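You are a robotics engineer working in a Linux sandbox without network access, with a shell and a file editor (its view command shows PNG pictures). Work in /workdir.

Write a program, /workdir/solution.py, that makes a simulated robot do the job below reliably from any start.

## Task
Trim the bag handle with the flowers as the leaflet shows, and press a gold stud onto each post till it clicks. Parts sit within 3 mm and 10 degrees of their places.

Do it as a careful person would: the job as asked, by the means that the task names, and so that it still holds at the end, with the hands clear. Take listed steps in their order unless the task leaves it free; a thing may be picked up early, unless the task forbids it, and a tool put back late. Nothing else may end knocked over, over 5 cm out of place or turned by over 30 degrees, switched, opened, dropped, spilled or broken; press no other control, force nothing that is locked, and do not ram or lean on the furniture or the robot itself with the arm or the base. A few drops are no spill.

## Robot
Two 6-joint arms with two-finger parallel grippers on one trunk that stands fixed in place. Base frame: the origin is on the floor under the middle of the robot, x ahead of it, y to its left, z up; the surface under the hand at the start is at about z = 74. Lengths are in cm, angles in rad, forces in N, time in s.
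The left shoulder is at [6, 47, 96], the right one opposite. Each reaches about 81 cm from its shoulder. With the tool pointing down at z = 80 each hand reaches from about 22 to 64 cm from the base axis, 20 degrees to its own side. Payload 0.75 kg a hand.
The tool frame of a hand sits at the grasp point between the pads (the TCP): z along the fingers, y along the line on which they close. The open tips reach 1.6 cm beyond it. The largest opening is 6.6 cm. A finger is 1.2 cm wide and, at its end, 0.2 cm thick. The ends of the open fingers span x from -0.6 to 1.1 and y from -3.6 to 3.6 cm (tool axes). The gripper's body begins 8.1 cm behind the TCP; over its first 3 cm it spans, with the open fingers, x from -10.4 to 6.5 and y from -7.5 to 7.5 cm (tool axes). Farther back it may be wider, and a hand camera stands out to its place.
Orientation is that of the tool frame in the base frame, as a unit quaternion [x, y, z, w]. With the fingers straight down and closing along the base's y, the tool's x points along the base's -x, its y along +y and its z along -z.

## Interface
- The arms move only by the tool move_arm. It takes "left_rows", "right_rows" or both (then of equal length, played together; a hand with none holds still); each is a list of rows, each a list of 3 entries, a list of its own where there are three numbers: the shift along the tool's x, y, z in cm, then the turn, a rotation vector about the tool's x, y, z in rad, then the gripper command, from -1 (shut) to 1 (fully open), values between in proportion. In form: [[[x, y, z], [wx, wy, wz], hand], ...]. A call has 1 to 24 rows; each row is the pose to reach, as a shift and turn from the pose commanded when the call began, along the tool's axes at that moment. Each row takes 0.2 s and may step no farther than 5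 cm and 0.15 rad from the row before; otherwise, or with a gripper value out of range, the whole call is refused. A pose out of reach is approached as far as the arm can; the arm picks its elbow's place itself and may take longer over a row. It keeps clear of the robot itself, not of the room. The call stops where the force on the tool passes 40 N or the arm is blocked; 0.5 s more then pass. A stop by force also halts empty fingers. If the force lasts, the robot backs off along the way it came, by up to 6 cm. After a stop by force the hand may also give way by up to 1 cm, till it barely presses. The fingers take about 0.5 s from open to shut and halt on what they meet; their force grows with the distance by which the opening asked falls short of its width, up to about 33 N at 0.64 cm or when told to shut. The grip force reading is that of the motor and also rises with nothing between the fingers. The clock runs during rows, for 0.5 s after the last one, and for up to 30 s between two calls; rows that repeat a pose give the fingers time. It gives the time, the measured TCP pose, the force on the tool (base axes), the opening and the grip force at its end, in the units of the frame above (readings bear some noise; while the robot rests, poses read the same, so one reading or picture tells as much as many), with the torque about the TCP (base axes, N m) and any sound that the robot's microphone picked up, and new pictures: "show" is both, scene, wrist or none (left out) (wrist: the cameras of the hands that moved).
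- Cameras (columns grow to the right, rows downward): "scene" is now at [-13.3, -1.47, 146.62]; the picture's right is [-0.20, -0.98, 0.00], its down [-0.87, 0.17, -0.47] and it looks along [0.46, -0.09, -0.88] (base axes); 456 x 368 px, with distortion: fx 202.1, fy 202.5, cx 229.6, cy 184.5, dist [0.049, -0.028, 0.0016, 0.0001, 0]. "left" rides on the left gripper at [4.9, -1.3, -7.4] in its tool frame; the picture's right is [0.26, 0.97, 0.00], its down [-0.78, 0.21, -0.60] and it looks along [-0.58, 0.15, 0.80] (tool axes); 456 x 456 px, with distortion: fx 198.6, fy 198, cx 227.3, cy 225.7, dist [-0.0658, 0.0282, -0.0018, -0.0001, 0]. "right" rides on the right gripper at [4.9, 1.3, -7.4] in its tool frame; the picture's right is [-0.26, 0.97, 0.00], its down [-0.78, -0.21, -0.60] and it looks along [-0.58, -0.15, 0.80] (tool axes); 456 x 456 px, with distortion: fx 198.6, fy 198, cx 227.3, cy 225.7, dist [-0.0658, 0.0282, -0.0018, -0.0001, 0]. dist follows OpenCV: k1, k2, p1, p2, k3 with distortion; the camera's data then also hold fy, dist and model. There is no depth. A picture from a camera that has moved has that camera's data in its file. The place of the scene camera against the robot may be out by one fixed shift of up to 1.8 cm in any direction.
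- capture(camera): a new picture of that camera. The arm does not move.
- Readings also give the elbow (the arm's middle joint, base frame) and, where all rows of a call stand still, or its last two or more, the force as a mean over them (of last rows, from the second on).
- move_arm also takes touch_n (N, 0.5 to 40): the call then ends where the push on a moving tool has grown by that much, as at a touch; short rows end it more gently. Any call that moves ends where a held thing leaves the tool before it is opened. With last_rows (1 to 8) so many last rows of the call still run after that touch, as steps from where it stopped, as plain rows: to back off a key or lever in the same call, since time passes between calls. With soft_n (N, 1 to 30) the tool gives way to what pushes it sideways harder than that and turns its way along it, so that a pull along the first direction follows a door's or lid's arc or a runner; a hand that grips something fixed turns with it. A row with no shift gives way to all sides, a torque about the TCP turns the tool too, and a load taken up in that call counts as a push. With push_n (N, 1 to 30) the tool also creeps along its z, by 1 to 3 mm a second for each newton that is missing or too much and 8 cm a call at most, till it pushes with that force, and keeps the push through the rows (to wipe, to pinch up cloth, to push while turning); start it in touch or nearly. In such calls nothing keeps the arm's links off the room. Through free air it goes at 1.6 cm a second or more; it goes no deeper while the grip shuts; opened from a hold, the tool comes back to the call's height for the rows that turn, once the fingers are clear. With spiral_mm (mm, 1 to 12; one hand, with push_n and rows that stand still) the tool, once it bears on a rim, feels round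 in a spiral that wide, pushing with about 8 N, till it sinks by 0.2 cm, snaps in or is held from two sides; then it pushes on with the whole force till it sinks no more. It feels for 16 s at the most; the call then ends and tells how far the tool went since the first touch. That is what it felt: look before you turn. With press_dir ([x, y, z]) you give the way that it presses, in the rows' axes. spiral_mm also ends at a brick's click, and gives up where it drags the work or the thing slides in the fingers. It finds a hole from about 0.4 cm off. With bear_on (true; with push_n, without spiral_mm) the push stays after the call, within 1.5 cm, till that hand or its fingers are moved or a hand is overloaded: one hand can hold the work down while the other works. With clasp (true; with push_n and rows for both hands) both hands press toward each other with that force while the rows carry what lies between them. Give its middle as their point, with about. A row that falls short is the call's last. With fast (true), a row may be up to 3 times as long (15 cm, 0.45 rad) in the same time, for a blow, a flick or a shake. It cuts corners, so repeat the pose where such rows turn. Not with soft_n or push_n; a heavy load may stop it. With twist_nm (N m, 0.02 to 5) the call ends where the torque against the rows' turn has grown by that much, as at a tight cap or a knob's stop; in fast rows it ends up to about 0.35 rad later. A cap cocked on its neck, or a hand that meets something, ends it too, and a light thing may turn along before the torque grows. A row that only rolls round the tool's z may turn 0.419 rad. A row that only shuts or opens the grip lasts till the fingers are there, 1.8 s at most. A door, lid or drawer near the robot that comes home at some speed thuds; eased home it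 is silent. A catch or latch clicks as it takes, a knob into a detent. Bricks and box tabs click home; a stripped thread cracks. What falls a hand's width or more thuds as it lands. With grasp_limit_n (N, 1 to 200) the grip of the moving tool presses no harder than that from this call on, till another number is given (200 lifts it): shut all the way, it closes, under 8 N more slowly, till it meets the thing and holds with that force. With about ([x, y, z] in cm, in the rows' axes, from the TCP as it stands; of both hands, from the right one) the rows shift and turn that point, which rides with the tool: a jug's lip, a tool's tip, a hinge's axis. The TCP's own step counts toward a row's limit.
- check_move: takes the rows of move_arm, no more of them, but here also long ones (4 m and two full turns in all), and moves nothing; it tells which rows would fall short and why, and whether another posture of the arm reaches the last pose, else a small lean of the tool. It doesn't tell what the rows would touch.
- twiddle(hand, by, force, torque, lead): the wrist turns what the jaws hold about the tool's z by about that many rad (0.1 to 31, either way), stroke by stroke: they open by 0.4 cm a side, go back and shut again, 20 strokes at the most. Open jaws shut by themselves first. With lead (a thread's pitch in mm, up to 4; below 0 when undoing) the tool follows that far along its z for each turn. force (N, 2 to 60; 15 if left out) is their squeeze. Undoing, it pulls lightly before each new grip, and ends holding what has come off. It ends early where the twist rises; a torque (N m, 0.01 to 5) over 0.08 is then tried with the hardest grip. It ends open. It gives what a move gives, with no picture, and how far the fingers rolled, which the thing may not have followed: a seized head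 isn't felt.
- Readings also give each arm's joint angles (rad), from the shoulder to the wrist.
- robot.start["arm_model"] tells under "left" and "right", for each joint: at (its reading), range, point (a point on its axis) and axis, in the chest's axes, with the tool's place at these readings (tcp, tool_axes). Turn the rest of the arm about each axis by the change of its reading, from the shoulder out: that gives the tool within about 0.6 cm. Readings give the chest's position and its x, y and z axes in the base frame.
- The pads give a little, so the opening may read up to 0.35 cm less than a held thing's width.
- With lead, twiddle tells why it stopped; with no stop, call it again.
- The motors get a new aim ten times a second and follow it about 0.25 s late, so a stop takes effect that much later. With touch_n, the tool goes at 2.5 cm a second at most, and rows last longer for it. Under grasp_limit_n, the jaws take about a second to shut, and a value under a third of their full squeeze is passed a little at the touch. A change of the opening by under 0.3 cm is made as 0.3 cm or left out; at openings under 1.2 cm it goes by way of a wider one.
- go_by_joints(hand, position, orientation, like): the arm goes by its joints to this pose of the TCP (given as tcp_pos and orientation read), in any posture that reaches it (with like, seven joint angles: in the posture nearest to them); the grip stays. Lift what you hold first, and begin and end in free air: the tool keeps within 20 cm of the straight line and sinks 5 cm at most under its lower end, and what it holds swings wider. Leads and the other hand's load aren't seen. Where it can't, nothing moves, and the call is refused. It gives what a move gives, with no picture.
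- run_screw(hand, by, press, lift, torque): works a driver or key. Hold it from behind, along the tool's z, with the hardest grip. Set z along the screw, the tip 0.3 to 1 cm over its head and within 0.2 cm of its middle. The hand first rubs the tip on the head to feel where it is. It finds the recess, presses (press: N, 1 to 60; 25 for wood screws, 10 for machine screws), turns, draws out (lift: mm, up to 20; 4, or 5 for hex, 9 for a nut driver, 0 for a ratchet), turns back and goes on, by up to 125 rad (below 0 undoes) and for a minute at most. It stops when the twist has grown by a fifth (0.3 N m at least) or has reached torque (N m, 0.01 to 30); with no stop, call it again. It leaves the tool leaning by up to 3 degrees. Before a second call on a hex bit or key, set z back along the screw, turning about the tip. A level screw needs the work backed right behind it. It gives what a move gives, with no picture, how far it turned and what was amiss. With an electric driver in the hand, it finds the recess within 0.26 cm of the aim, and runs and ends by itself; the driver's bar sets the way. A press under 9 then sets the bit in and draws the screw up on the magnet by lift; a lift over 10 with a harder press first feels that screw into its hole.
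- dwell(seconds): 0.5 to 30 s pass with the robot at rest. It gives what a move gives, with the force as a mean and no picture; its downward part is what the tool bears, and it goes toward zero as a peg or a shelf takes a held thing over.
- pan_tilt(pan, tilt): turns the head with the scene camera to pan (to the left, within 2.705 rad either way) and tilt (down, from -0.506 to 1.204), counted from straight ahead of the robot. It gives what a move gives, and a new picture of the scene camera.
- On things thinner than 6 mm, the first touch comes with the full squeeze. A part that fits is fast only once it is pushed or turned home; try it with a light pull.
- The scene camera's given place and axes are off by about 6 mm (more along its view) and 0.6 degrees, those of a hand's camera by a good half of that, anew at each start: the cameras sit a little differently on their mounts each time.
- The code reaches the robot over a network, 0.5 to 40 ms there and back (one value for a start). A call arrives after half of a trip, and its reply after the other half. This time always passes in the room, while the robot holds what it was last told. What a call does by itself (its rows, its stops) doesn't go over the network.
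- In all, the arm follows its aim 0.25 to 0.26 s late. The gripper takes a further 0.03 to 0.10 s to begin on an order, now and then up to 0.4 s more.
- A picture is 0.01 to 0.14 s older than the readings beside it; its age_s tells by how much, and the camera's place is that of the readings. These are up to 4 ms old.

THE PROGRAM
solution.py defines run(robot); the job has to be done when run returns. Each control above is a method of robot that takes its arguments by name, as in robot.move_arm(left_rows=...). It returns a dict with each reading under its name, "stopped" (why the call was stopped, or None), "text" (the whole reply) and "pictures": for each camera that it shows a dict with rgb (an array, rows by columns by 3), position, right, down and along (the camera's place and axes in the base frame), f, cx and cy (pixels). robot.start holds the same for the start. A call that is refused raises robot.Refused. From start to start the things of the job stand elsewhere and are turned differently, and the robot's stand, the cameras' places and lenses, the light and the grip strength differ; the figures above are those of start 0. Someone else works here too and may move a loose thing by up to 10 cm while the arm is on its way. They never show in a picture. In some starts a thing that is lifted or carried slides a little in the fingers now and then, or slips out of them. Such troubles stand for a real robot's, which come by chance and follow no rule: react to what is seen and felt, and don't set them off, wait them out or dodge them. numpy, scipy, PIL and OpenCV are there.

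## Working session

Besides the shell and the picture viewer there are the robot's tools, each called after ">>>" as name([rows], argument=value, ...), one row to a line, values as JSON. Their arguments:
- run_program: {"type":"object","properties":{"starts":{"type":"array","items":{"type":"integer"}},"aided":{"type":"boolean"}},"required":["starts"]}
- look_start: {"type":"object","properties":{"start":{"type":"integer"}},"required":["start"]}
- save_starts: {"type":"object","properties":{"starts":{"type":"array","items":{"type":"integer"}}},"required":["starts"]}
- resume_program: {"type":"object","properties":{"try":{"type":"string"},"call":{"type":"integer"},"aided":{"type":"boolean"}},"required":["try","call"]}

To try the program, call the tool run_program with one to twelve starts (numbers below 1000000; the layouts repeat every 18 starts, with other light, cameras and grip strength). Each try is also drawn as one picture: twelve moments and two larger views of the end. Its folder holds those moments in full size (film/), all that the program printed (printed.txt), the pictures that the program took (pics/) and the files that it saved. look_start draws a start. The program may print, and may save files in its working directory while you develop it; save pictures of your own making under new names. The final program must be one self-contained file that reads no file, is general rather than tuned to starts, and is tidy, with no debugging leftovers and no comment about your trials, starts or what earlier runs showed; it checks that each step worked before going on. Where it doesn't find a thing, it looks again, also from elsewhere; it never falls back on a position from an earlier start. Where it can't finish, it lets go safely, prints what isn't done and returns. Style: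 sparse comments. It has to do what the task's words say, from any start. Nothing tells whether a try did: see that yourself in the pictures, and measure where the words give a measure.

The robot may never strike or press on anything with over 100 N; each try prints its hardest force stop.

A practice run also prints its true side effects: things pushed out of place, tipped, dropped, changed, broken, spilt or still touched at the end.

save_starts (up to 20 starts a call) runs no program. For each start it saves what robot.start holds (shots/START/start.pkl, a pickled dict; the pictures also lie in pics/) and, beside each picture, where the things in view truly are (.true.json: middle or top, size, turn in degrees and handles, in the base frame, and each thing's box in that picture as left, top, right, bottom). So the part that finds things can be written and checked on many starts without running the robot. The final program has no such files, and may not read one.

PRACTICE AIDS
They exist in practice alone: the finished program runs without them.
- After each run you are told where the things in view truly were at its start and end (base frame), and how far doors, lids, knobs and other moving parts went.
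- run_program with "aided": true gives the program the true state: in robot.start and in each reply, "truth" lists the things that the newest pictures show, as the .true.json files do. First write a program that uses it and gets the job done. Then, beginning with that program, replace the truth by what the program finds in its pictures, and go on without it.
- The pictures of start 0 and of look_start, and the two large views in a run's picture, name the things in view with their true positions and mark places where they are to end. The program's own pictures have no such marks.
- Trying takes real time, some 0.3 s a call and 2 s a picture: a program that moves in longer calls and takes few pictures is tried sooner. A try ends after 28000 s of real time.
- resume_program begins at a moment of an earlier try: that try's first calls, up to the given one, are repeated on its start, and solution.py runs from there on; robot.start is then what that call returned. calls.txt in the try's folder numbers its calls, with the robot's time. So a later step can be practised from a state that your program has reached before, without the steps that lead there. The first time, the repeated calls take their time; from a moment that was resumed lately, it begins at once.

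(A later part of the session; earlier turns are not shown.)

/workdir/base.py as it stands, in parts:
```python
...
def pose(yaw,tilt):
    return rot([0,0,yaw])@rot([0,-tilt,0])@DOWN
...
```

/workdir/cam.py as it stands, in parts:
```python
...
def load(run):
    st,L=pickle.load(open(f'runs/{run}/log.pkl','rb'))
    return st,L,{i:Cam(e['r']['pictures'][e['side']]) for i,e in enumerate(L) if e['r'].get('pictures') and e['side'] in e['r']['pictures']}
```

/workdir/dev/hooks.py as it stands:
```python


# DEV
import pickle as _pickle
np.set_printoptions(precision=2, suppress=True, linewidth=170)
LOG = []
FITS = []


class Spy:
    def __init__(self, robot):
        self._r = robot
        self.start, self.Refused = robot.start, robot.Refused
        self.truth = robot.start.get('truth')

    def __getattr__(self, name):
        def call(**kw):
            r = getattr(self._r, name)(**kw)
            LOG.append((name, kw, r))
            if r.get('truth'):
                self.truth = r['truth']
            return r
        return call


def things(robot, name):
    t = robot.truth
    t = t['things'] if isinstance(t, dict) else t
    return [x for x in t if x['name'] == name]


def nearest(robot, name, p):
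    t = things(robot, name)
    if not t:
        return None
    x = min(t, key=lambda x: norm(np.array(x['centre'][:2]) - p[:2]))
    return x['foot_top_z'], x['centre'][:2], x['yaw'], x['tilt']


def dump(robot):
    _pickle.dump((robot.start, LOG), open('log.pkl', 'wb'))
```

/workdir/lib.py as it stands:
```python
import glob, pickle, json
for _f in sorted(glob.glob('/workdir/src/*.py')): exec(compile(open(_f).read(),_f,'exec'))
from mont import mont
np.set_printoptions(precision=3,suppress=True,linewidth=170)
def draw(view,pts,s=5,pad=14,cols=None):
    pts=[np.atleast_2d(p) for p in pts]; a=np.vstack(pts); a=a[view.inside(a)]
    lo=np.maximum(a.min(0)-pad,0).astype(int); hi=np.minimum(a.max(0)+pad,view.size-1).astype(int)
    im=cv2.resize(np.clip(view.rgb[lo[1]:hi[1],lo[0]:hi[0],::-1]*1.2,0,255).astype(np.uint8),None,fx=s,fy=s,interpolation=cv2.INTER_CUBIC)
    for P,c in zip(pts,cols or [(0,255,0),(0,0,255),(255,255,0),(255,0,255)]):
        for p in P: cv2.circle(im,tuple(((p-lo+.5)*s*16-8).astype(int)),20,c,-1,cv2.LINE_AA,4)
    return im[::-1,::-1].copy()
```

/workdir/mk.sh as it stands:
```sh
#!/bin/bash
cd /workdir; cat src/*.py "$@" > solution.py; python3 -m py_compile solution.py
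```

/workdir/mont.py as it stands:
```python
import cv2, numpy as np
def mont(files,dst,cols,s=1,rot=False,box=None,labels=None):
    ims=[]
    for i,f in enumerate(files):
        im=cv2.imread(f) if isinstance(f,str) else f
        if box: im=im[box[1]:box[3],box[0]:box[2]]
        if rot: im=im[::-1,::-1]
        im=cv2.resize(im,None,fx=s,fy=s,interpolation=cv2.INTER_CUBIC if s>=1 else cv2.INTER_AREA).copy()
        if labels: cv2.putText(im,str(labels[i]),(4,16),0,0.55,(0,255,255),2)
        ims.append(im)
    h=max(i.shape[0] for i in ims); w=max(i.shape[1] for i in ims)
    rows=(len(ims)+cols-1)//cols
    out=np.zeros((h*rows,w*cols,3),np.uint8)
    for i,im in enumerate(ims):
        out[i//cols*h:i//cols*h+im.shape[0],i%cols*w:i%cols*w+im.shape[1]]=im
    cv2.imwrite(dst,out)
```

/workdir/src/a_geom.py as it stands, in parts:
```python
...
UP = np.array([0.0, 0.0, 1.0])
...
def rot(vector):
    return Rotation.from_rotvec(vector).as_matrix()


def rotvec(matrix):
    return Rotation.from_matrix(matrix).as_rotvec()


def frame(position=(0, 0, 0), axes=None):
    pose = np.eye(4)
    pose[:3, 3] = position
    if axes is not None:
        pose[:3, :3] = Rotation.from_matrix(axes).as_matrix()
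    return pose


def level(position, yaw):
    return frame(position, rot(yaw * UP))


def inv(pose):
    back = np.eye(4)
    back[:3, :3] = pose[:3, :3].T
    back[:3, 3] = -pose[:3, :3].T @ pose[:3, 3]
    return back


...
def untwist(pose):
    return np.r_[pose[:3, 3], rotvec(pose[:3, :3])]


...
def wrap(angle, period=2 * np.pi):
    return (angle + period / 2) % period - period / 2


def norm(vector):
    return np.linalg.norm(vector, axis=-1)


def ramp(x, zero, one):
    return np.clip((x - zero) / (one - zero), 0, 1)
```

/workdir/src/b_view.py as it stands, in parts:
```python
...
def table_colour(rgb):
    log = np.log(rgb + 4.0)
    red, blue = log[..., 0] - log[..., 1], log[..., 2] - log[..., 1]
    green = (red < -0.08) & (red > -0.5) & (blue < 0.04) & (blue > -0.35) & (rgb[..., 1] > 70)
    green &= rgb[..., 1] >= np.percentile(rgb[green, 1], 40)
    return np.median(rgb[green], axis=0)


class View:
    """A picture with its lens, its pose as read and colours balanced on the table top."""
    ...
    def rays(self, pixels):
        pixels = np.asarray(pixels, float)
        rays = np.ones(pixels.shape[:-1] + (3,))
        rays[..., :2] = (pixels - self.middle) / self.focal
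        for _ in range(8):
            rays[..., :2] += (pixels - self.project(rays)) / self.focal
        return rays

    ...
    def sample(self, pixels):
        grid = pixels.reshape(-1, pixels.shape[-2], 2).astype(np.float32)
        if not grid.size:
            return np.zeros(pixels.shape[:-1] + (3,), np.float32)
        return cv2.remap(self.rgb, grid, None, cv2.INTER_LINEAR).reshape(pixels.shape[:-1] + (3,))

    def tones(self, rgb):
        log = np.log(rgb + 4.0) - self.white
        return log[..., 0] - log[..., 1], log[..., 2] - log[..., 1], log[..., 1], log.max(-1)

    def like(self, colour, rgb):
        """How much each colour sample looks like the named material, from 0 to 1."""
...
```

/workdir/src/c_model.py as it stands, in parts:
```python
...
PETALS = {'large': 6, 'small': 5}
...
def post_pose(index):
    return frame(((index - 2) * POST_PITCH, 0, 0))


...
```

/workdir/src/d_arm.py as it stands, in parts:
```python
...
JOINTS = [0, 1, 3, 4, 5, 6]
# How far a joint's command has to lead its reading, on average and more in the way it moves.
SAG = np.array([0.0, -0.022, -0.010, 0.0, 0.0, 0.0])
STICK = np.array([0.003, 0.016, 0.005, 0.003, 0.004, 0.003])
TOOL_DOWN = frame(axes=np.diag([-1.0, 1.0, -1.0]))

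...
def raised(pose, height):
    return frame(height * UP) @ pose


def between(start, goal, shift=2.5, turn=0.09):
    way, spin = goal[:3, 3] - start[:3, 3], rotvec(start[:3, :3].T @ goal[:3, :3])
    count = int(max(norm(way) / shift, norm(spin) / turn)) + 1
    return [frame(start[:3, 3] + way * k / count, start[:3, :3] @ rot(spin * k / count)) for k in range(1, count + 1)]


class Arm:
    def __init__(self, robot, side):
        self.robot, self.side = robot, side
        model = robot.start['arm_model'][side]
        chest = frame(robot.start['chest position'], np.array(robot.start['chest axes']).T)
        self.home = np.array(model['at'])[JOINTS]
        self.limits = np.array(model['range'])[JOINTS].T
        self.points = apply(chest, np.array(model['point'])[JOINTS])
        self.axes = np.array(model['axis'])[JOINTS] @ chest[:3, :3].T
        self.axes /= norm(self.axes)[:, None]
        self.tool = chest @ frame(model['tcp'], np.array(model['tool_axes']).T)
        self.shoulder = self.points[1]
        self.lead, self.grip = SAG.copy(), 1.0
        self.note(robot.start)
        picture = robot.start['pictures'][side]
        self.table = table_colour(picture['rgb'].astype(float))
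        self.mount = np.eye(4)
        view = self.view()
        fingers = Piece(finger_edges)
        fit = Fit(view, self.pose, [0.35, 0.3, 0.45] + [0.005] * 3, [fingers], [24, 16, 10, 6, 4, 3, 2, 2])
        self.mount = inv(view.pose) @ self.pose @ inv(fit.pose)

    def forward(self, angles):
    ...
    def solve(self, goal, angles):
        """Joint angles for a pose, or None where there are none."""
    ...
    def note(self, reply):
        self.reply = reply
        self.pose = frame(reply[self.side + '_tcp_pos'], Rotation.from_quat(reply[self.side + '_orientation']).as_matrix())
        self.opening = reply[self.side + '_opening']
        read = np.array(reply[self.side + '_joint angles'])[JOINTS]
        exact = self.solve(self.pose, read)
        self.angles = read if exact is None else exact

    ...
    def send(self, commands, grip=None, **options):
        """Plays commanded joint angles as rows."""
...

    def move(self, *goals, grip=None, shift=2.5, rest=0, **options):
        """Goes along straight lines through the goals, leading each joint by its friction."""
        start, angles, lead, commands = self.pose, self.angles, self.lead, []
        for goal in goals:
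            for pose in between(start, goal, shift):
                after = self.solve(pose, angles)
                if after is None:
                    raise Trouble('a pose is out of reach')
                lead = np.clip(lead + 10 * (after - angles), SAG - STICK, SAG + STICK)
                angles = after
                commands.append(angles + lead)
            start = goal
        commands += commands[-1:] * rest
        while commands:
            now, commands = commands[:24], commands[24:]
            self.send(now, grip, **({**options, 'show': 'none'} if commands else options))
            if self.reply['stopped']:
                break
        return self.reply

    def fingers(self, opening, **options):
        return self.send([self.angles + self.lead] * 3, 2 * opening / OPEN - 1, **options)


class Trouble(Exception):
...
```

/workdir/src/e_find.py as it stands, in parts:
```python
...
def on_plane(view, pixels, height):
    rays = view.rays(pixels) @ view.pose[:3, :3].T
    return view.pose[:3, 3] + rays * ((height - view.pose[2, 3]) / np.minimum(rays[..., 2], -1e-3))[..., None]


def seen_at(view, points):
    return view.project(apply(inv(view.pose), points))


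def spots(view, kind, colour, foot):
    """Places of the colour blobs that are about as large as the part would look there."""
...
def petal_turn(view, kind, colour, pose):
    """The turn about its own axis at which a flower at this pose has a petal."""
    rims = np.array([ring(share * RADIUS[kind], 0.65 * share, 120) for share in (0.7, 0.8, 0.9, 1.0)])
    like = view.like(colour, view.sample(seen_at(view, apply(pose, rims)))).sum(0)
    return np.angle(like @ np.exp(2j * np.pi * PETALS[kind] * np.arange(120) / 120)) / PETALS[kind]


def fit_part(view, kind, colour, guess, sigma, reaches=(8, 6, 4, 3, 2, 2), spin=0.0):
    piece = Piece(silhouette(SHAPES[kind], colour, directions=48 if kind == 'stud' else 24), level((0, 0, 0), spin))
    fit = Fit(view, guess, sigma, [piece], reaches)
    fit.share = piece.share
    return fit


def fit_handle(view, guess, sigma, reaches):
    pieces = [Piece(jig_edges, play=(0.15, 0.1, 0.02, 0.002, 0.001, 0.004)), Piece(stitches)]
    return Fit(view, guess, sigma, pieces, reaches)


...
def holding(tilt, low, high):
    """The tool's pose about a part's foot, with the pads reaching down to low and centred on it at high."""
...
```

```bash
cd /workdir && cat > t_lay.py <<'E'
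from lib import *
OUT={}
for k in range(18):
    T={}
    for c in ('scene','left','right'):
        for t in json.load(open(f'shots/{k}/pics/000_{c}.true.json'))['things']:
            T[(t['name'],tuple(t['centre']))]=t
    s=pickle.load(open(f'shots/{k}/start.pkl','rb'))
    p=s['pictures']['scene']; v=View(p,table_colour(p['rgb'].astype(float)))
    # jig by template
    xs,ys=np.meshgrid(np.arange(35,75,.5),np.arange(-40,50,.5),indexing='ij')
    rgb=v.sample(seen_at(v,np.stack([xs,ys,0*xs+75],-1)))
    r,b,g,l=v.tones(rgb); m=(ramp(r,.2,.35)*ramp(b,-.3,-.45)*ramp(l,-1.6,-1.2)-v.like('table',rgb)).astype(np.float32)
    sc=cv2.blur(m,(82,15)); i=np.unravel_index(sc.argmax(),sc.shape)
    g=lambda n:[t['centre'][:2] for (nm,_),t in T.items() if nm==n]
    print(k,'H',g('bag handle'),(xs[i],ys[i]),'studs',g('press stud'))
    print('    L',g('large flower'),'S',g('small flower'))
    OUT[k]=dict(H=g('bag handle'),est=(xs[i],ys[i]),T=T)
pickle.dump(OUT,open('lay.pkl','wb'))
E
python3 t_lay.py | sed 's/np.float64//g'
```

```text
0 H [] ((55.0), (2.5)) studs [[34.9, -2.8], [33.7, -34.1], [41.7, 1.9], [60.6, 32.9], [47.9, 8.4]]
    L [[39.5, 27.3], [31.6, 31.3], [39.5, 19.3], [31.4, 15.3], [31.5, 23.3]] S [[40.3, -17.3], [47.2, -20.2], [39.9, -10.8], [46.7, -13.6], [40.8, -23.9]]
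1 H [] ((48.0), (0.0)) studs [[32.6, -8.9], [37.8, -11.6], [24.4, -14.7], [23.5, 2.2], [27.5, -2.3]]
    L [[35.5, 22.6], [27.1, 25.7], [36.4, 14.6], [28.9, 9.8], [28.0, 17.7]] S [[34.4, -28.9], [40.8, -32.6], [34.7, -22.4], [41.2, -26.0], [34.0, -35.5]]
2 H [] ((60.0), (6.0)) studs [[41.0, -6.0], [33.5, 34.1], [36.9, -0.4], [42.2, 14.0], [49.4, 0.0]]
    L [[47.8, 35.8], [39.3, 38.5], [49.0, 27.9], [41.8, 22.7], [40.5, 30.6]] S [[43.6, -18.4], [50.2, -21.8], [43.8, -11.8], [50.4, -15.3], [43.4, -24.9]]
3 H [] ((58.5), (13.5)) studs [[35.7, 51.8], [34.9, 20.8], [47.2, 5.0], [36.0, -24.3], [33.7, 32.8]]
    L [[48.7, 36.3], [40.6, 40.1], [48.9, 28.3], [41.1, 24.1], [40.8, 32.1]] S [[43.3, -8.8], [48.9, -13.6], [44.9, -2.4], [50.5, -7.2], [41.6, -15.2]]
4 H [] ((60.5), (-9.5)) studs [[45.0, -16.4], [66.8, 8.6], [56.1, 15.9], [34.4, -14.6], [32.1, -27.0]]
    L [[46.3, 17.2], [38.4, 21.4], [46.1, 9.2], [38.1, 5.4], [38.2, 13.4]] S [[41.4, -30.8], [48.6, -32.3], [39.7, -24.4], [47.0, -25.9], [43.0, -37.2]]
5 H [] ((49.0), (-3.5)) studs [[25.5, -18.7], [33.4, 35.5], [29.9, -5.2], [41.5, -4.2], [44.4, -13.2]]
    L [[37.0, 22.9], [29.7, 28.1], [35.9, 15.0], [27.4, 12.3], [28.5, 20.2]] S [[31.5, -21.6], [38.2, -24.8], [31.5, -15.0], [38.1, -18.3], [31.5, -28.2]]
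6 H [] ((49.0), (2.5)) studs [[36.2, 0.7], [26.6, -32.9], [32.1, 1.5], [29.4, 6.6], [44.7, 2.8]]
    L [[40.9, 24.8], [33.4, 29.8], [39.9, 16.9], [31.4, 13.9], [32.4, 21.8]] S [[28.9, -18.9], [35.3, -22.6], [29.3, -12.3], [35.7, -16.0], [28.5, -25.5]]
7 H [] ((48.0), (2.5)) studs [[29.2, -36.2], [37.7, -2.2], [22.5, -19.2], [24.0, 3.3]]
    L [[36.8, 25.8], [28.5, 29.0], [37.6, 17.8], [30.0, 13.1], [29.2, 21.0]] S [[33.9, -18.4], [40.9, -20.8], [33.0, -11.9], [40.1, -14.3], [34.8, -24.9]]
8 H [[49.5, 2.0]] ((47.0), (2.5)) studs [[25.1, -12.3], [33.8, 39.2], [38.6, -7.6], [29.1, -9.4]]
    L [[41.0, 17.0], [33.6, 22.1], [40.0, 9.1], [31.5, 6.2], [32.6, 14.2]] S [[32.3, -22.3], [38.2, -26.8], [33.5, -15.8], [39.4, -20.3], [31.0, -28.8]]
9 H [] ((61.5), (7.0)) studs [[67.5, -9.1], [39.9, 13.5], [57.9, 33.3], [45.0, 12.8], [41.6, 2.6]]
    L [[47.7, 34.6], [39.9, 38.9], [47.4, 26.6], [39.2, 22.9], [39.6, 30.9]] S [[40.9, -15.5], [46.3, -20.5], [42.8, -9.2], [48.2, -14.2], [38.9, -21.8]]
10 H [] ((59.0), (-1.5)) studs [[33.6, -16.7], [31.8, 17.3], [41.2, -0.8], [47.4, 6.7]]
    L [[47.1, 26.1], [38.6, 29.1], [48.1, 18.2], [40.7, 13.2], [39.6, 21.1]] S [[41.6, -18.1], [47.5, -22.6], [42.8, -11.7], [48.8, -16.1], [40.4, -24.6]]
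11 H [[59.5, 12.0]] ((60.0), (10.5)) studs [[37.4, -21.6], [41.2, 9.5], [36.5, 11.5]]
    L [[51.5, 34.2], [43.8, 38.9], [50.8, 26.2], [42.5, 22.9], [43.2, 30.9]] S [[41.8, -8.2], [49.2, -8.0], [38.8, -2.3], [46.2, -2.2], [44.9, -14.0]]
12 H [] ((53.5), (1.0)) studs [[37.9, 7.6], [61.3, 2.7], [37.1, 2.1], [41.0, -26.3], [32.1, -5.7]]
    L [[42.9, 25.8], [35.4, 30.8], [41.9, 17.9], [33.4, 14.9], [34.4, 22.9]] S [[39.6, -12.7], [45.6, -17.0], [40.7, -6.2], [46.7, -10.6], [38.5, -19.2]]
13 H [] ((48.5), (12.5)) studs [[38.0, 12.5], [25.9, -4.8], [32.3, 51.7], [36.7, 8.0], [35.3, 17.5]]
    L [[41.9, 37.2], [33.7, 40.7], [42.5, 29.2], [34.7, 24.7], [34.2, 32.7]] S [[34.8, -11.9], [41.1, -15.8], [35.4, -5.4], [41.7, -9.3], [34.2, -18.5]]
14 H [] ((59.0), (2.0)) studs [[37.7, 34.6], [38.0, -1.6], [49.6, -4.2], [34.1, 24.5], [53.7, -4.1]]
    L [[50.6, 22.6], [43.2, 27.7], [49.5, 14.7], [41.0, 11.9], [42.1, 19.8]] S [[42.8, -20.7], [49.8, -23.3], [42.2, -14.1], [49.1, -16.8], [43.5, -27.3]]
15 H [[54.5, 2.0]] ((55.5), (0.0)) studs [[47.6, -3.7], [34.7, -2.1], [42.1, -2.7], [47.6, -13.5]]
    L [[43.3, 16.8], [35.1, 20.3], [43.9, 8.8], [36.1, 4.3], [35.6, 12.3]] S [[34.4, -21.6], [40.6, -25.8], [35.3, -15.1], [41.5, -19.2], [33.6, -28.2]]
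16 H [] ((49.5), (2.5)) studs [[23.0, 8.1], [26.6, -10.1], [54.9, 32.0], [44.6, -3.9], [27.6, 3.9]]
    L [[40.1, 28.3], [32.3, 32.6], [39.7, 20.3], [31.6, 16.7], [31.9, 24.7]] S [[32.8, -17.6], [39.3, -21.3], [33.2, -11.0], [39.7, -14.7], [32.5, -24.2]]
17 H [] ((48.5), (7.5)) studs [[31.4, 47.9], [24.6, -13.7], [47.5, 28.5], [44.2, -4.0], [34.9, 9.9]]
    L [[35.6, 28.0], [27.4, 31.7], [35.9, 20.1], [28.0, 15.7], [27.7, 23.7]] S [[31.2, -18.4], [37.7, -21.9], [31.4, -11.8], [38.0, -15.4], [30.9, -25.0]]
```

```bash
cd /workdir && cat > t_lay2.py <<'E'
from lib import *
O=pickle.load(open('lay.pkl','rb'))
for k,o in O.items():
    hx=49.5+5*round((o['est'][0]-49.5)/5); hy=2+5*round((o['est'][1]-2+.5)/5)
    posts=[np.array([hx,hy-.6+5.6*(2-i)]) for i in range(5)]
    g=lambda n:[np.array(t['centre'][:2]) for (nm,_),t in o['T'].items() if nm==n]
    sh=[np.array([6,47]),np.array([6,-47])]
    def best(p,q):
        d=[max(norm(p-s),norm(q-s)) for s in sh]; i=int(np.argmin(d)); return 'LR'[i]+'%.0f'%d[i]
    print(k,(hx,hy),'large',[best(p,q) for p,q in zip(g('large flower'),posts)],'small',[best(p,q) for p,q in zip(g('small flower'),posts)],'posts',[best(q,q) for q in posts],'studs',[best(p,p) for p in g('press stud')])
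E
python3 t_lay2.py | tr -d "'"
```

```text
0 (54.5, 2) large [L59, L63, L67, R67, L75] small [L73, R73, L67, R65, R61] posts [L59, L63, L67, R65, R61] studs [R53, R31, L58, L56, L57]
1 (49.5, 2) large [L55, L59, L63, R61, R68] small [R74, R69, R65, R61, R57] posts [L55, L59, L63, R61, R57] studs [R46, R48, R37, L48, R50]
2 (59.5, 7) large [L61, L64, L67, L71, L74] small [L75, R80, L70, R72, R68] posts [L61, L64, L67, L71, R68] studs [R54, L30, R56, L49, L64]
3 (59.5, 12) large [L59, L61, L64, L68, L71] small [L67, L74, L64, L70, R71] posts [L59, L61, L64, L68, L71] studs [L30, L39, L59, R38, L31]
4 (59.5, -8) large [L70, L73, R69, R63, R68] small [R73, R69, R66, R63, R60] posts [L70, R69, R66, R63, R60] studs [R50, L72, L59, R43, R33]
5 (49.5, -3) large [L59, L63, L67, R63, R71] small [R70, R66, R61, R58, R54] posts [L59, L63, R61, R58, R54] studs [R34, L30, R48, R56, R51]
6 (49.5, 2) large [L55, L59, L63, R66, L72] small [L70, R69, L64, R61, R57] posts [L55, L59, L63, R61, R57] studs [L55, R25, L52, L47, L59]
7 (49.5, 2) large [L55, L59, L63, R65, L72] small [L71, R69, L65, R61, R57] posts [L55, L59, L63, R61, R57] studs [R26, R55, R32, L47]
8 (49.5, 2) large [L55, L59, L63, R61, R67] small [R74, R69, R65, R61, R57] posts [L55, L59, L63, R61, R57] studs [R40, L29, R51, R44]
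9 (59.5, 7) large [L61, L64, L67, L71, L74] small [L72, L79, L67, R72, R68] posts [L61, L64, L67, L71, R68] studs [R72, L48, L54, L52, L57]
10 (59.5, -3) large [L66, L70, L74, R69, R76] small [L74, R73, R69, R66, R62] posts [L66, L70, R69, R66, R62] studs [R41, L39, R58, L58]
11 (59.5, 12) large [L59, L61, L64, L68, L71] small [L66, L70, L64, L68, R71] posts [L59, L61, L64, L68, L71] studs [R40, L51, L47]
12 (54.5, 2) large [L59, L63, L67, R68, L75] small [L69, R73, L67, R65, R61] posts [L59, L63, L67, R65, R61] studs [L51, L71, L55, R41, R49]
13 (49.5, 12) large [L50, L53, L56, L60, L64] small [L66, L72, L60, L67, R64] posts [L50, L53, L56, L60, L64] studs [L47, R47, L27, L50, L42]
14 (59.5, 2) large [L64, L67, L70, R69, R76] small [L77, R76, L71, R69, R65] posts [L64, L67, L70, R69, R65] studs [L34, R56, R61, L36, R64]
15 (54.5, 2) large [L59, L63, L67, R65, R66] small [L74, R73, R69, R65, R61] posts [L59, L63, L67, R65, R61] studs [R60, R53, R57, R53]
16 (49.5, 2) large [L55, L59, L63, L67, L72] small [L70, R69, L64, R61, R57] posts [L55, L59, L63, R61, R57] studs [L42, R42, L51, R58, L48]
17 (49.5, 7) large [L53, L56, L60, L63, L68] small [L70, R73, L64, R65, R61] posts [L53, L56, L60, L63, R61] studs [L25, R38, L45, R58, L47]
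```

```bash
cd /workdir && cat > t_rect.py <<'E'
from lib import *
ims=[]
for k in range(18):
    s=pickle.load(open(f'shots/{k}/start.pkl','rb'))
    p=s['pictures']['scene']; v=View(p,table_colour(p['rgb'].astype(float)))
    xs,ys=np.meshgrid(np.arange(90,12,-.3),np.arange(65,-65,-.3),indexing='ij')
    im=v.sample(seen_at(v,np.stack([xs,ys,0*xs+74],-1)))[...,::-1].astype(np.uint8).copy()
    for x in range(20,90,10):
        for y in range(-60,61,10): cv2.circle(im,(int((65-y)/.3),int((90-x)/.3)),1,(0,0,255),-1)
    ims.append(im)
mont(ims,'v/a.png',4,1,False,None,list(range(18)))
E
python3 t_rect.py
```

```text
(no output)
```

View /workdir/v/a.png

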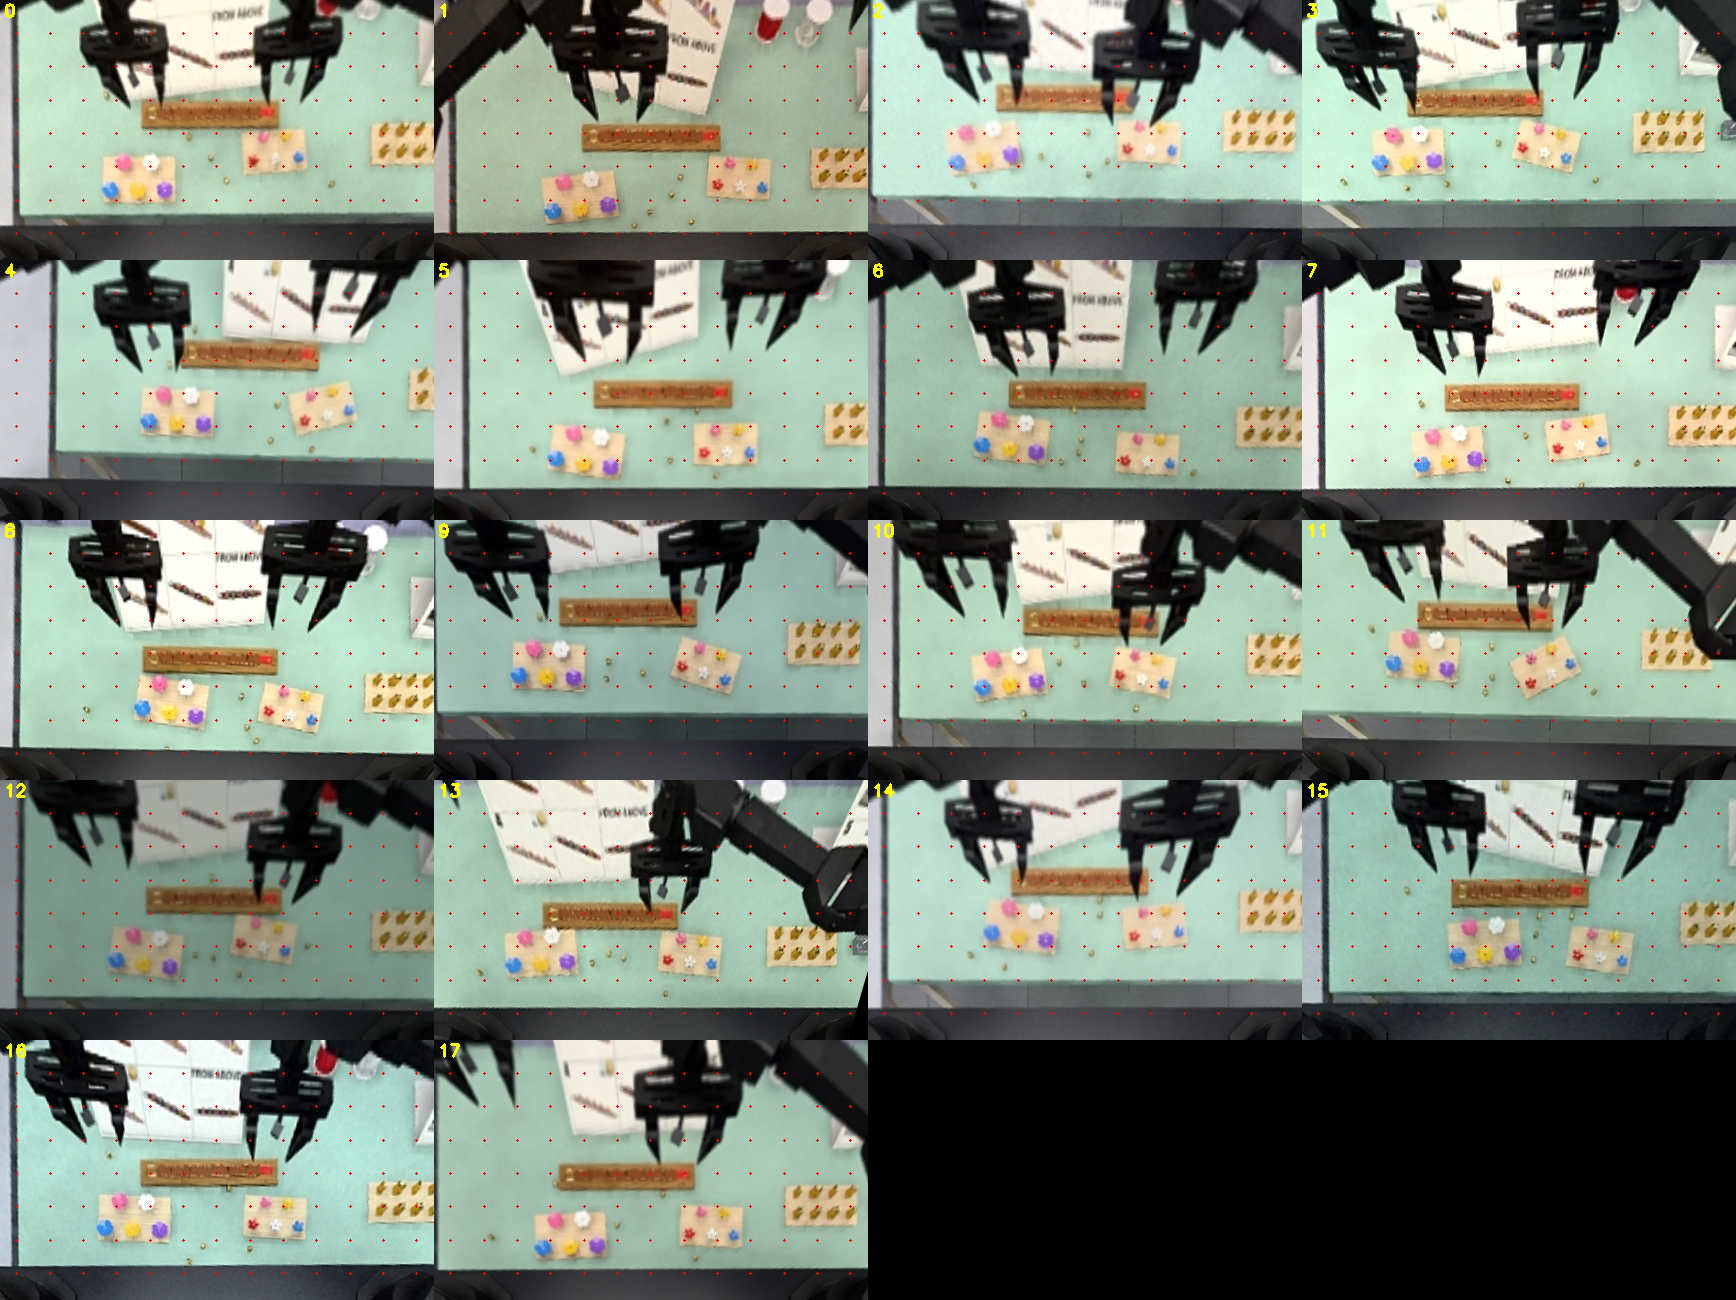

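```bash
cd /workdir && python3 - <<'E'
from lib import *
st,L=pickle.load(open('runs/007_start8/log.pkl','rb'))
names={}
for n,kw,r in L:
    for t in (r.get('truth') or []):
        names[t['name']]=t
for k,v in names.items(): print(v)
r=L[2][2]; p=r['pictures']['left']; v=View(p,table_colour(st['pictures']['left']['rgb'].astype(float)))
im=cv2.resize(p['rgb'][::-1,::-1,::-1][:260],None,fx=3,fy=3,interpolation=cv2.INTER_CUBIC); cv2.imwrite('v/a.png',im)
# right end of leaflet: top (316,80) bottom (331,221) in the rotated picture
b=on_plane(v,455-np.array([[331,221.],[96,245]]),74); print(b, norm(b[0]-b[1]))
ray=v.rays(455-np.array([316,80.]))@v.pose[:3,:3].T
d=(b[1]-b[0])/norm(b[1]-b[0]); t=((b[0]-v.pose[:3,3])@d)/(ray@d); print(v.pose[:3,3]+t*ray-b[0])
E
```

```text
{'name': 'large flower', 'centre': [32.5, 14.1, 75.8], 'size': [5.0, 4.6, 0.8], 'yaw': -80.0, 'tilt': 0, 'foot_top_z': [75.4, 76.2]}
{'name': 'small flower', 'centre': [31.0, -28.8, 75.8], 'size': [3.3, 3.4, 0.7], 'yaw': -67.0, 'tilt': 0, 'foot_top_z': [75.4, 76.1]}
{'name': 'press stud', 'centre': [29.1, -9.4, 74.7], 'size': [1.5, 1.5, 1.4], 'yaw': -6.0, 'tilt': 0, 'foot_top_z': [74.0, 75.4]}
{'name': 'large peg board', 'centre': [36.4, 13.5, 75.0], 'size': [21.6, 13.6, 2.0], 'yaw': -97.0, 'tilt': 0, 'foot_top_z': [74.0, 76.0]}
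{'name': 'bag handle', 'centre': [49.5, 2.0, 75.9], 'size': [37.5, 3.6, 1.9], 'yaw': -90.0, 'tilt': 0, 'foot_top_z': [74.9, 76.8]}
{'name': 'leaflet', 'centre': [69.1, 7.6, 87.3], 'size': [42.0, 19.3, 26.5], 'yaw': -86.0, 'tilt': 0, 'foot_top_z': [74.0, 100.5]}
{'name': 'letter c stamp', 'centre': [37.4, -48.7, 76.0], 'size': [1.6, 2.4, 2.9], 'yaw': -90.0, 'tilt': 0, 'foot_top_z': [74.6, 77.5]}
{'name': 'letter e stamp', 'centre': [43.6, -48.7, 76.0], 'size': [1.2, 2.4, 2.9], 'yaw': -90.0, 'tilt': 0, 'foot_top_z': [74.6, 77.5]}
[[ 61.937 -17.007  74.   ]
 [ 58.992  26.726  74.   ]] 43.83245123589873
[15.118  1.018 28.182]
```

```bash
cd /workdir && python3 - <<'E'
s=open('src/d_arm.py').read()
s=s.replace('''# How far a joint's command has to lead its reading, on average and more in the way it moves.
SAG = np.array([0.0, -0.022, -0.010, 0.0, 0.0, 0.0])
STICK = np.array([0.003, 0.016, 0.005, 0.003, 0.004, 0.003])
''','')
s=s.replace('''        self.lead, self.grip = SAG.copy(), 1.0
        self.note(robot.start)
''','''        self.grip, self.trim = 1.0, np.zeros(6)
        self.note(robot.start)
        self.lead = np.mean(self.slack(self.pose), axis=0)
''')
a=s.index('    def move(self'); b=s.index('    def fingers')
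s=s[:a]+'''    def slack(self, pose):
        """The least and the most by which the commands lead the joints, from weight and friction."""
        lever = norm((pose[:3, 3] - self.shoulder)[:2])
        sag = np.array([0, 8 - 0.52 * lever, -6.5, 0, 0, 0]) / 1000 + self.trim
        stick = np.array([2.7, 0.28 * lever - 3, 5, 2.5, 3, 1]) / 1000
        return sag - stick, sag + stick

    def move(self, *goals, grip=None, shift=2.5, free=True, **options):
        """Goes along straight lines through the goals, easing out and leading each joint by its slack."""
        poses = [self.pose]
        for goal in goals:
            poses += between(poses[-1], goal, shift)
        poses[-1:] = [blend(poses[-2], poses[-1], share) for share in (0.55, 0.85, 0.97, 1.0)]
        angles, lead, commands = self.angles, self.lead, []
        for pose in poses[1:]:
            after = self.solve(pose, angles)
            if after is None:
                raise Trouble('a pose is out of reach')
            lead = np.clip(lead + np.clip(10 * (after - angles), -0.025, 0.025), *self.slack(pose))
            angles = after
            commands.append(angles + lead)
        while commands:
            now, commands = commands[:24], commands[24:]
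            self.send(now, grip, **({**options, 'show': 'none'} if commands else options))
            if self.reply['stopped']:
                return self.reply
        if free:
            self.trim = np.clip(self.trim + 0.4 * (angles - self.angles), -0.02, 0.02)
        return self.reply

    def resync(self):
        """Makes the commanded pose a known one again."""
        command = self.angles + np.mean(self.slack(self.pose), axis=0)
        goal = self.forward(command)[0]
        self.note(self.robot.go_by_joints(hand=self.side, position=goal[:3, 3].tolist(),
                                          orientation=Rotation.from_matrix(goal[:3, :3]).as_quat().tolist(),
                                          like=np.insert(command, 2, 0).tolist()))
        self.lead, self.trim = command - self.angles, np.zeros(6)

'''+s[b:]
a=s.index('def between'); b=s.index('class Arm')
s=s[:a]+'''def blend(start, goal, share):
    spin = rotvec(start[:3, :3].T @ goal[:3, :3])
    return frame(start[:3, 3] + share * (goal - start)[:3, 3], start[:3, :3] @ rot(share * spin))


def between(start, goal, shift=2.5, turn=0.09):
    step = untwist(inv(start) @ goal)
    count = int(max(norm(step[:3]) / shift, norm(step[3:]) / turn)) + 1
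    return [blend(start, goal, k / count) for k in range(1, count + 1)]


'''+s[b:]
open('src/d_arm.py','w').write(s)
E
cat > dev/exp3.py <<'E'
DEG = np.array([1, 1, 1, 57.3, 57.3, 57.3])


def brief(r, side):
    return [l for l in r['text'].split('\n') if not l.startswith(('left_', 'right_', 'chest', 'head', 'time')) and 'joints allow' not in l], r[side + '_wrist_force'], r.get(side + '_mean force')


def approach(arm, kind, colour, place, heading, hold, spin, heights):
    for i, h in enumerate(heights):
        arm.move(raised(place @ hold, h), show='wrist')
        view = arm.view()
        if i == 0:
            found = spots(view, kind, colour, place[2, 3])
            p = min(found, key=lambda f: norm(f - place[:3, 3]))
            place = level(p, heading)
            if kind != 'stud':
                t = petal_turn(view, kind, colour, place) - spin
                place = place @ level((0, 0, 0), wrap(t, 2 * np.pi / PETALS[kind]))
        s = 1 if i == 0 else 0.4
        fit = fit_part(view, kind, colour, place, [s, s, s, .04, .04, .15] if kind != 'stud' else [s, s, s, 1e-4, 1e-4, 1e-4], (8, 8, 6, 4, 3, 2, 2), spin)
        place = fit.place
        print(len(LOG), 'h', h, 'share %.2f' % fit.share, 'place', place[:3, 3], 'miss', untwist(inv(place) @ arm.pose @ inv(hold)) * DEG)
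    return place


def run(robot):
    robot = Spy(robot)
    try:
        L, A = Arm(robot, 'left'), Arm(robot, 'right')
        H = things(robot, 'bag handle')[0]
        handle = level((H['centre'][0], H['centre'][1] - .6, 75.37), -np.pi / 2)
        studs = things(robot, 'press stud')
        L.move(frame((30, 38, 104)) @ TOOL_DOWN)
        A.resync()
        kind, colour, name = 'stud', 'gold', 'press stud'
        for n, (t, index, tilt, off) in enumerate([(studs[2], 2, .4, 0), (studs[3], 3, .3, 0), (studs[0], 4, .2, .3)]):
            print('=====', t['centre'], t['yaw'])
            put = .6
            spin = 0.0
            hold = holding(tilt, .35, .5)
            place = level(t['centre'][:2] + [t['foot_top_z'][0]], .6)
            A.move(raised(place @ hold, 10), grip=0.2)
            place = approach(A, kind, colour, place, .6, hold, spin, [7, 3, 1.2, 0.3, 0])
            r = A.fingers(0, grasp_limit_n=200, show='wrist')
            grip = inv(A.pose) @ place
            A.move(raised(A.pose, 3), shift=1, show='wrist')
            print('opening', A.opening, nearest(robot, name, place[:3, 3]))
            f = fit_part(A.view(), kind, colour, A.pose @ grip, [.3, .2, .3, .01, .03, 1e-4], spin=spin)
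            grip = inv(A.pose) @ f.place
            print('held', f.share, untwist(hold @ grip) * DEG, f.sigma * DEG)
            seat = post_pose(index) @ level((0, 0, 0), put + np.pi / 2) @ frame((0, off, 0))
            A.move(raised(A.pose, 4))
            for i, h in enumerate([6, 3.2, 2.2, 1.7, 1.3] + ([.9] if n == 0 else [])):
                r = A.move(raised(handle @ seat @ inv(grip), h), show='wrist', free=h > 1.5)
                v = A.view()
                hf = fit_handle(v, handle, [1, 1, 1, .04, .04, .04], [40, 30, 20, 12, 8, 8, 5, 3, 2, 2, 2] if i == 0 else [12, 8, 5, 3, 2, 2])
                handle = hf.place
                f = fit_part(v, kind, colour, A.pose @ grip, [.2, .1, .2, .01, .03, 1e-4], (4, 3, 2, 2), spin=spin)
                print(len(LOG), h, [p.hits for p in hf.pieces], 'grip', untwist(hold @ inv(A.pose) @ f.place) * DEG, '%.2f' % f.share, end=' ')
                print('rel', untwist(inv(handle @ post_pose(index)) @ f.place) * DEG, nearest(robot, name, f.place[:3, 3]), nearest(robot, 'bag handle', f.place[:3, 3])[1], r['right_wrist_force'])
            down = inv(A.forward(A.angles + A.lead)[0])[:3, :3] @ -UP
            r = A.send([A.angles + A.lead] * (3 if n else 20), push_n=25, **(dict(spiral_mm=5) if n else {}), press_dir=down.tolist(), show='wrist')
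            print(len(LOG), brief(r, 'right'), nearest(robot, name, f.place[:3, 3]), [k for k in r if not k.startswith(('left_', 'right_'))])
            A.lead = np.zeros(6)
            print('lead0', A.pose[:3, 3]); A.fingers(0); print('after', A.pose[:3, 3], A.reply['right_wrist_force'])
            A.fingers(2.5, show='wrist')
            print('open', A.pose[:3, 3])
            A.move(raised(A.pose, 4), show='wrist', free=False)
            print(len(LOG), 'end', A.pose[:3, 3], nearest(robot, name, f.place[:3, 3]))
            A.move(raised(A.pose, 4), free=False)
            p = A.pose; A.resync(); print('resync', untwist(inv(p) @ A.pose))
        print(robot.check_move(right_rows=[[[0, 0, 0], [0, 0, 0], 1], [[0, 0, 60], [0, 0, 0], 1]]))
        print(robot.check_move(right_rows=[[[0, 0, 1], [0, 0, 0], 1]]))
    finally:
        dump(robot)
E
./mk.sh dev/hooks.py dev/exp3.py
```

```text
(no output)
```

>>> run_program(starts=[8], aided=true)

```text
start 8: the program ran to its end; ended at 124 s after 65 calls; force stops 0; side effects: none; picture: runs/010_start8/film.png
truly, at the start (base frame, cm): large flower middle [41.0, 17.0, 75.8], turned -47.0 degrees; large flower middle [33.6, 22.1, 75.8], turned -98.0 degrees; large flower middle [40.0, 9.1, 75.8], turned -30.0 degrees; large flower middle [31.5, 6.2, 75.8], turned -64.0 degrees; large flower middle [32.6, 14.2, 75.8], turned -81.0 degrees; small flower middle [32.3, -22.3, 75.8], turned -84.0 degrees; small flower middle [38.2, -26.8, 75.8], turned -33.0 degrees; small flower middle [33.5, -15.8, 75.8], turned -101.0 degrees; small flower middle [39.4, -20.3, 75.8], turned -50.0 degrees; small flower middle [31.0, -28.8, 75.8], turned -67.0 degrees; press stud middle [25.1, -12.3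, 74.7], turned 109.0 degrees; press stud middle [33.8, 39.2, 74.7], turned 19.0 degrees; press stud middle [38.6, -7.6, 74.7], turned -106.0 degrees; press stud middle [29.1, -9.4, 74.7], turned -6.0 degrees; large peg board middle [36.5, 13.6, 75.0], turned -98.0 degrees; bag handle middle [49.5, 2.0, 75.9], turned -90.0 degrees
truly, at the end (base frame, cm): large flower middle [41.0, 17.0, 75.8], turned -47.0 degrees; large flower middle [33.6, 22.1, 75.8], turned -98.0 degrees; large flower middle [40.0, 9.1, 75.8], turned -30.0 degrees; large flower middle [31.5, 6.2, 75.8], turned -64.0 degrees; large flower middle [32.6, 14.2, 75.8], turned -81.0 degrees; small flower middle [32.3, -22.3, 75.8], turned -84.0 degrees; small flower middle [38.2, -26.8, 75.8], turned -33.0 degrees; small flower middle [33.5, -15.8, 75.8], turned -101.0 degrees; small flower middle [39.4, -20.3, 75.8], turned -50.0 degrees; small flower middle [31.0, -28.8, 75.8], turned -67.0 degrees; press stud middle [50.4, -8.7, 76.1], turned 124.0 degrees; press stud middle [33.8, 39.2, 74.7], turned 19.0 degrees; press stud middle [50.6, 3.2, 76.1], turned -55.0 degrees; press stud middle [49.7, -2.6, 76.1], turned -12.0 degrees; bag handle middle [49.5, 2.1, 75.9], turned -90.0 degrees; leaflet middle [69.1, 7.6, 87.3], turned -86.0 degrees
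centre': [49.5, 2.1, 75.9], 'size': [37.5, 3.6, 1.9], 'yaw': -90.0, 'tilt': 0, 'foot_top_z': [74.9, 76.8]}, {'name': 'leaflet', 'centre': [69.1, 7.6, 87.3], 'size': [42.0, 19.3, 26.5], 'yaw': -86.0, 'tilt': 0, 'foot_top_z': [74.0, 100.5]}], 'pictures': {}}
{'stopped': None, 'text': 'every row is in reach', 'every row is in reach': '', 'truth': [{'name': 'large flower', 'centre': [41.0, 17.0, 75.8], 'size': [5.0, 4.6, 0.8], 'yaw': -47.0, 'tilt': 0, 'foot_top_z': [75.4, 76.2]}, {'name': 'large flower', 'centre': [33.6, 22.1, 75.8], 'size': [5.0, 4.6, 0.8], 'yaw': -98.0, 'tilt': 0, 'foot_top_z': [75.4, 76.2]}, {'name': 'large flower', 'centre': [40.0, 9.1, 75.8], 'size': [5.0, 4.6, 0.8], 'yaw': -30.0, 'tilt': 0, 'foot_top_z': [75.4, 76.2]}, {'name': 'large flower', 'centre': [31.5, 6.2, 75.8], 'size': [5.0, 4.6, 0.8], 'yaw': -64.0, 'tilt': 0, 'foot_top_z': [75.4, 76.2]}, {'name': 'large flower', 'centre': [32.6, 14.2, 75.8], 'size': [5.0, 4.6, 0.8], 'yaw': -81.0, 'tilt': 0, 'foot_top_z': [75.4, 76.2]}, {'name': 'small flower', 'centre': [32.3, -22.3, 75.8], 'size': [3.3, 3.4, 0.7], 'yaw': -84.0, 'tilt': 0, 'foot_top_z': [75.4, 76.1]}, {'name': 'small flower', 'centre': [38.2, -26.8, 75.8], 'size': [3.3, 3.4, 0.7], 'yaw': -33.0, 'tilt': 0, 'foot_top_z': [75.4, 76.1]}, {'name': 'small flower', 'centre': [33.5, -15.8, 75.8], 'size': [3.3, 3.4, 0.7], 'yaw': -101.0, 'tilt': 0, 'foot_top_z': [75.4, 76.1]}, {'name': 'small flower', 'centre': [39.4, -20.3, 75.8], 'size': [3.3, 3.4, 0.7], 'yaw': -50.0, 'tilt': 0, 'foot_top_z': [75.4, 76.1]}, {'name': 'small flower', 'centre': [31.0, -28.8, 75.8], 'size': [3.3, 3.4, 0.7], 'yaw': -67.0, 'tilt': 0, 'foot_top_z': [75.4, 76.1]}, {'name': 'press stud', 'centre': [50.4, -8.7, 76.1], 'size': [1.5, 1.5, 1.4], 'yaw': 124.0, 'tilt': 87, 'foot_top_z':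 [75.4, 76.9]}, {'name': 'press stud', 'centre': [33.8, 39.2, 74.7], 'size': [1.5, 1.5, 1.4], 'yaw': 19.0, 'tilt': 0, 'foot_top_z': [74.0, 75.4]}, {'name': 'press stud', 'centre': [50.6, 3.2, 76.1], 'size': [1.5, 1.5, 1.4], 'yaw': -55.0, 'tilt': 90, 'foot_top_z': [75.1, 77.2]}, {'name': 'press stud', 'centre': [49.7, -2.6, 76.1], 'size': [1.5, 1.5, 1.4], 'yaw': -12.0, 'tilt': 0, 'foot_top_z': [75.4, 76.8]}, {'name': 'bag handle', 'centre': [49.5, 2.1, 75.9], 'size': [37.5, 3.6, 1.9], 'yaw': -90.0, 'tilt': 0, 'foot_top_z': [74.9, 76.8]}, {'name': 'leaflet', 'centre': [69.1, 7.6, 87.3], 'size': [42.0, 19.3, 26.5], 'yaw': -86.0, 'tilt': 0, 'foot_top_z': [74.0, 100.5]}], 'pictures': {}}
```

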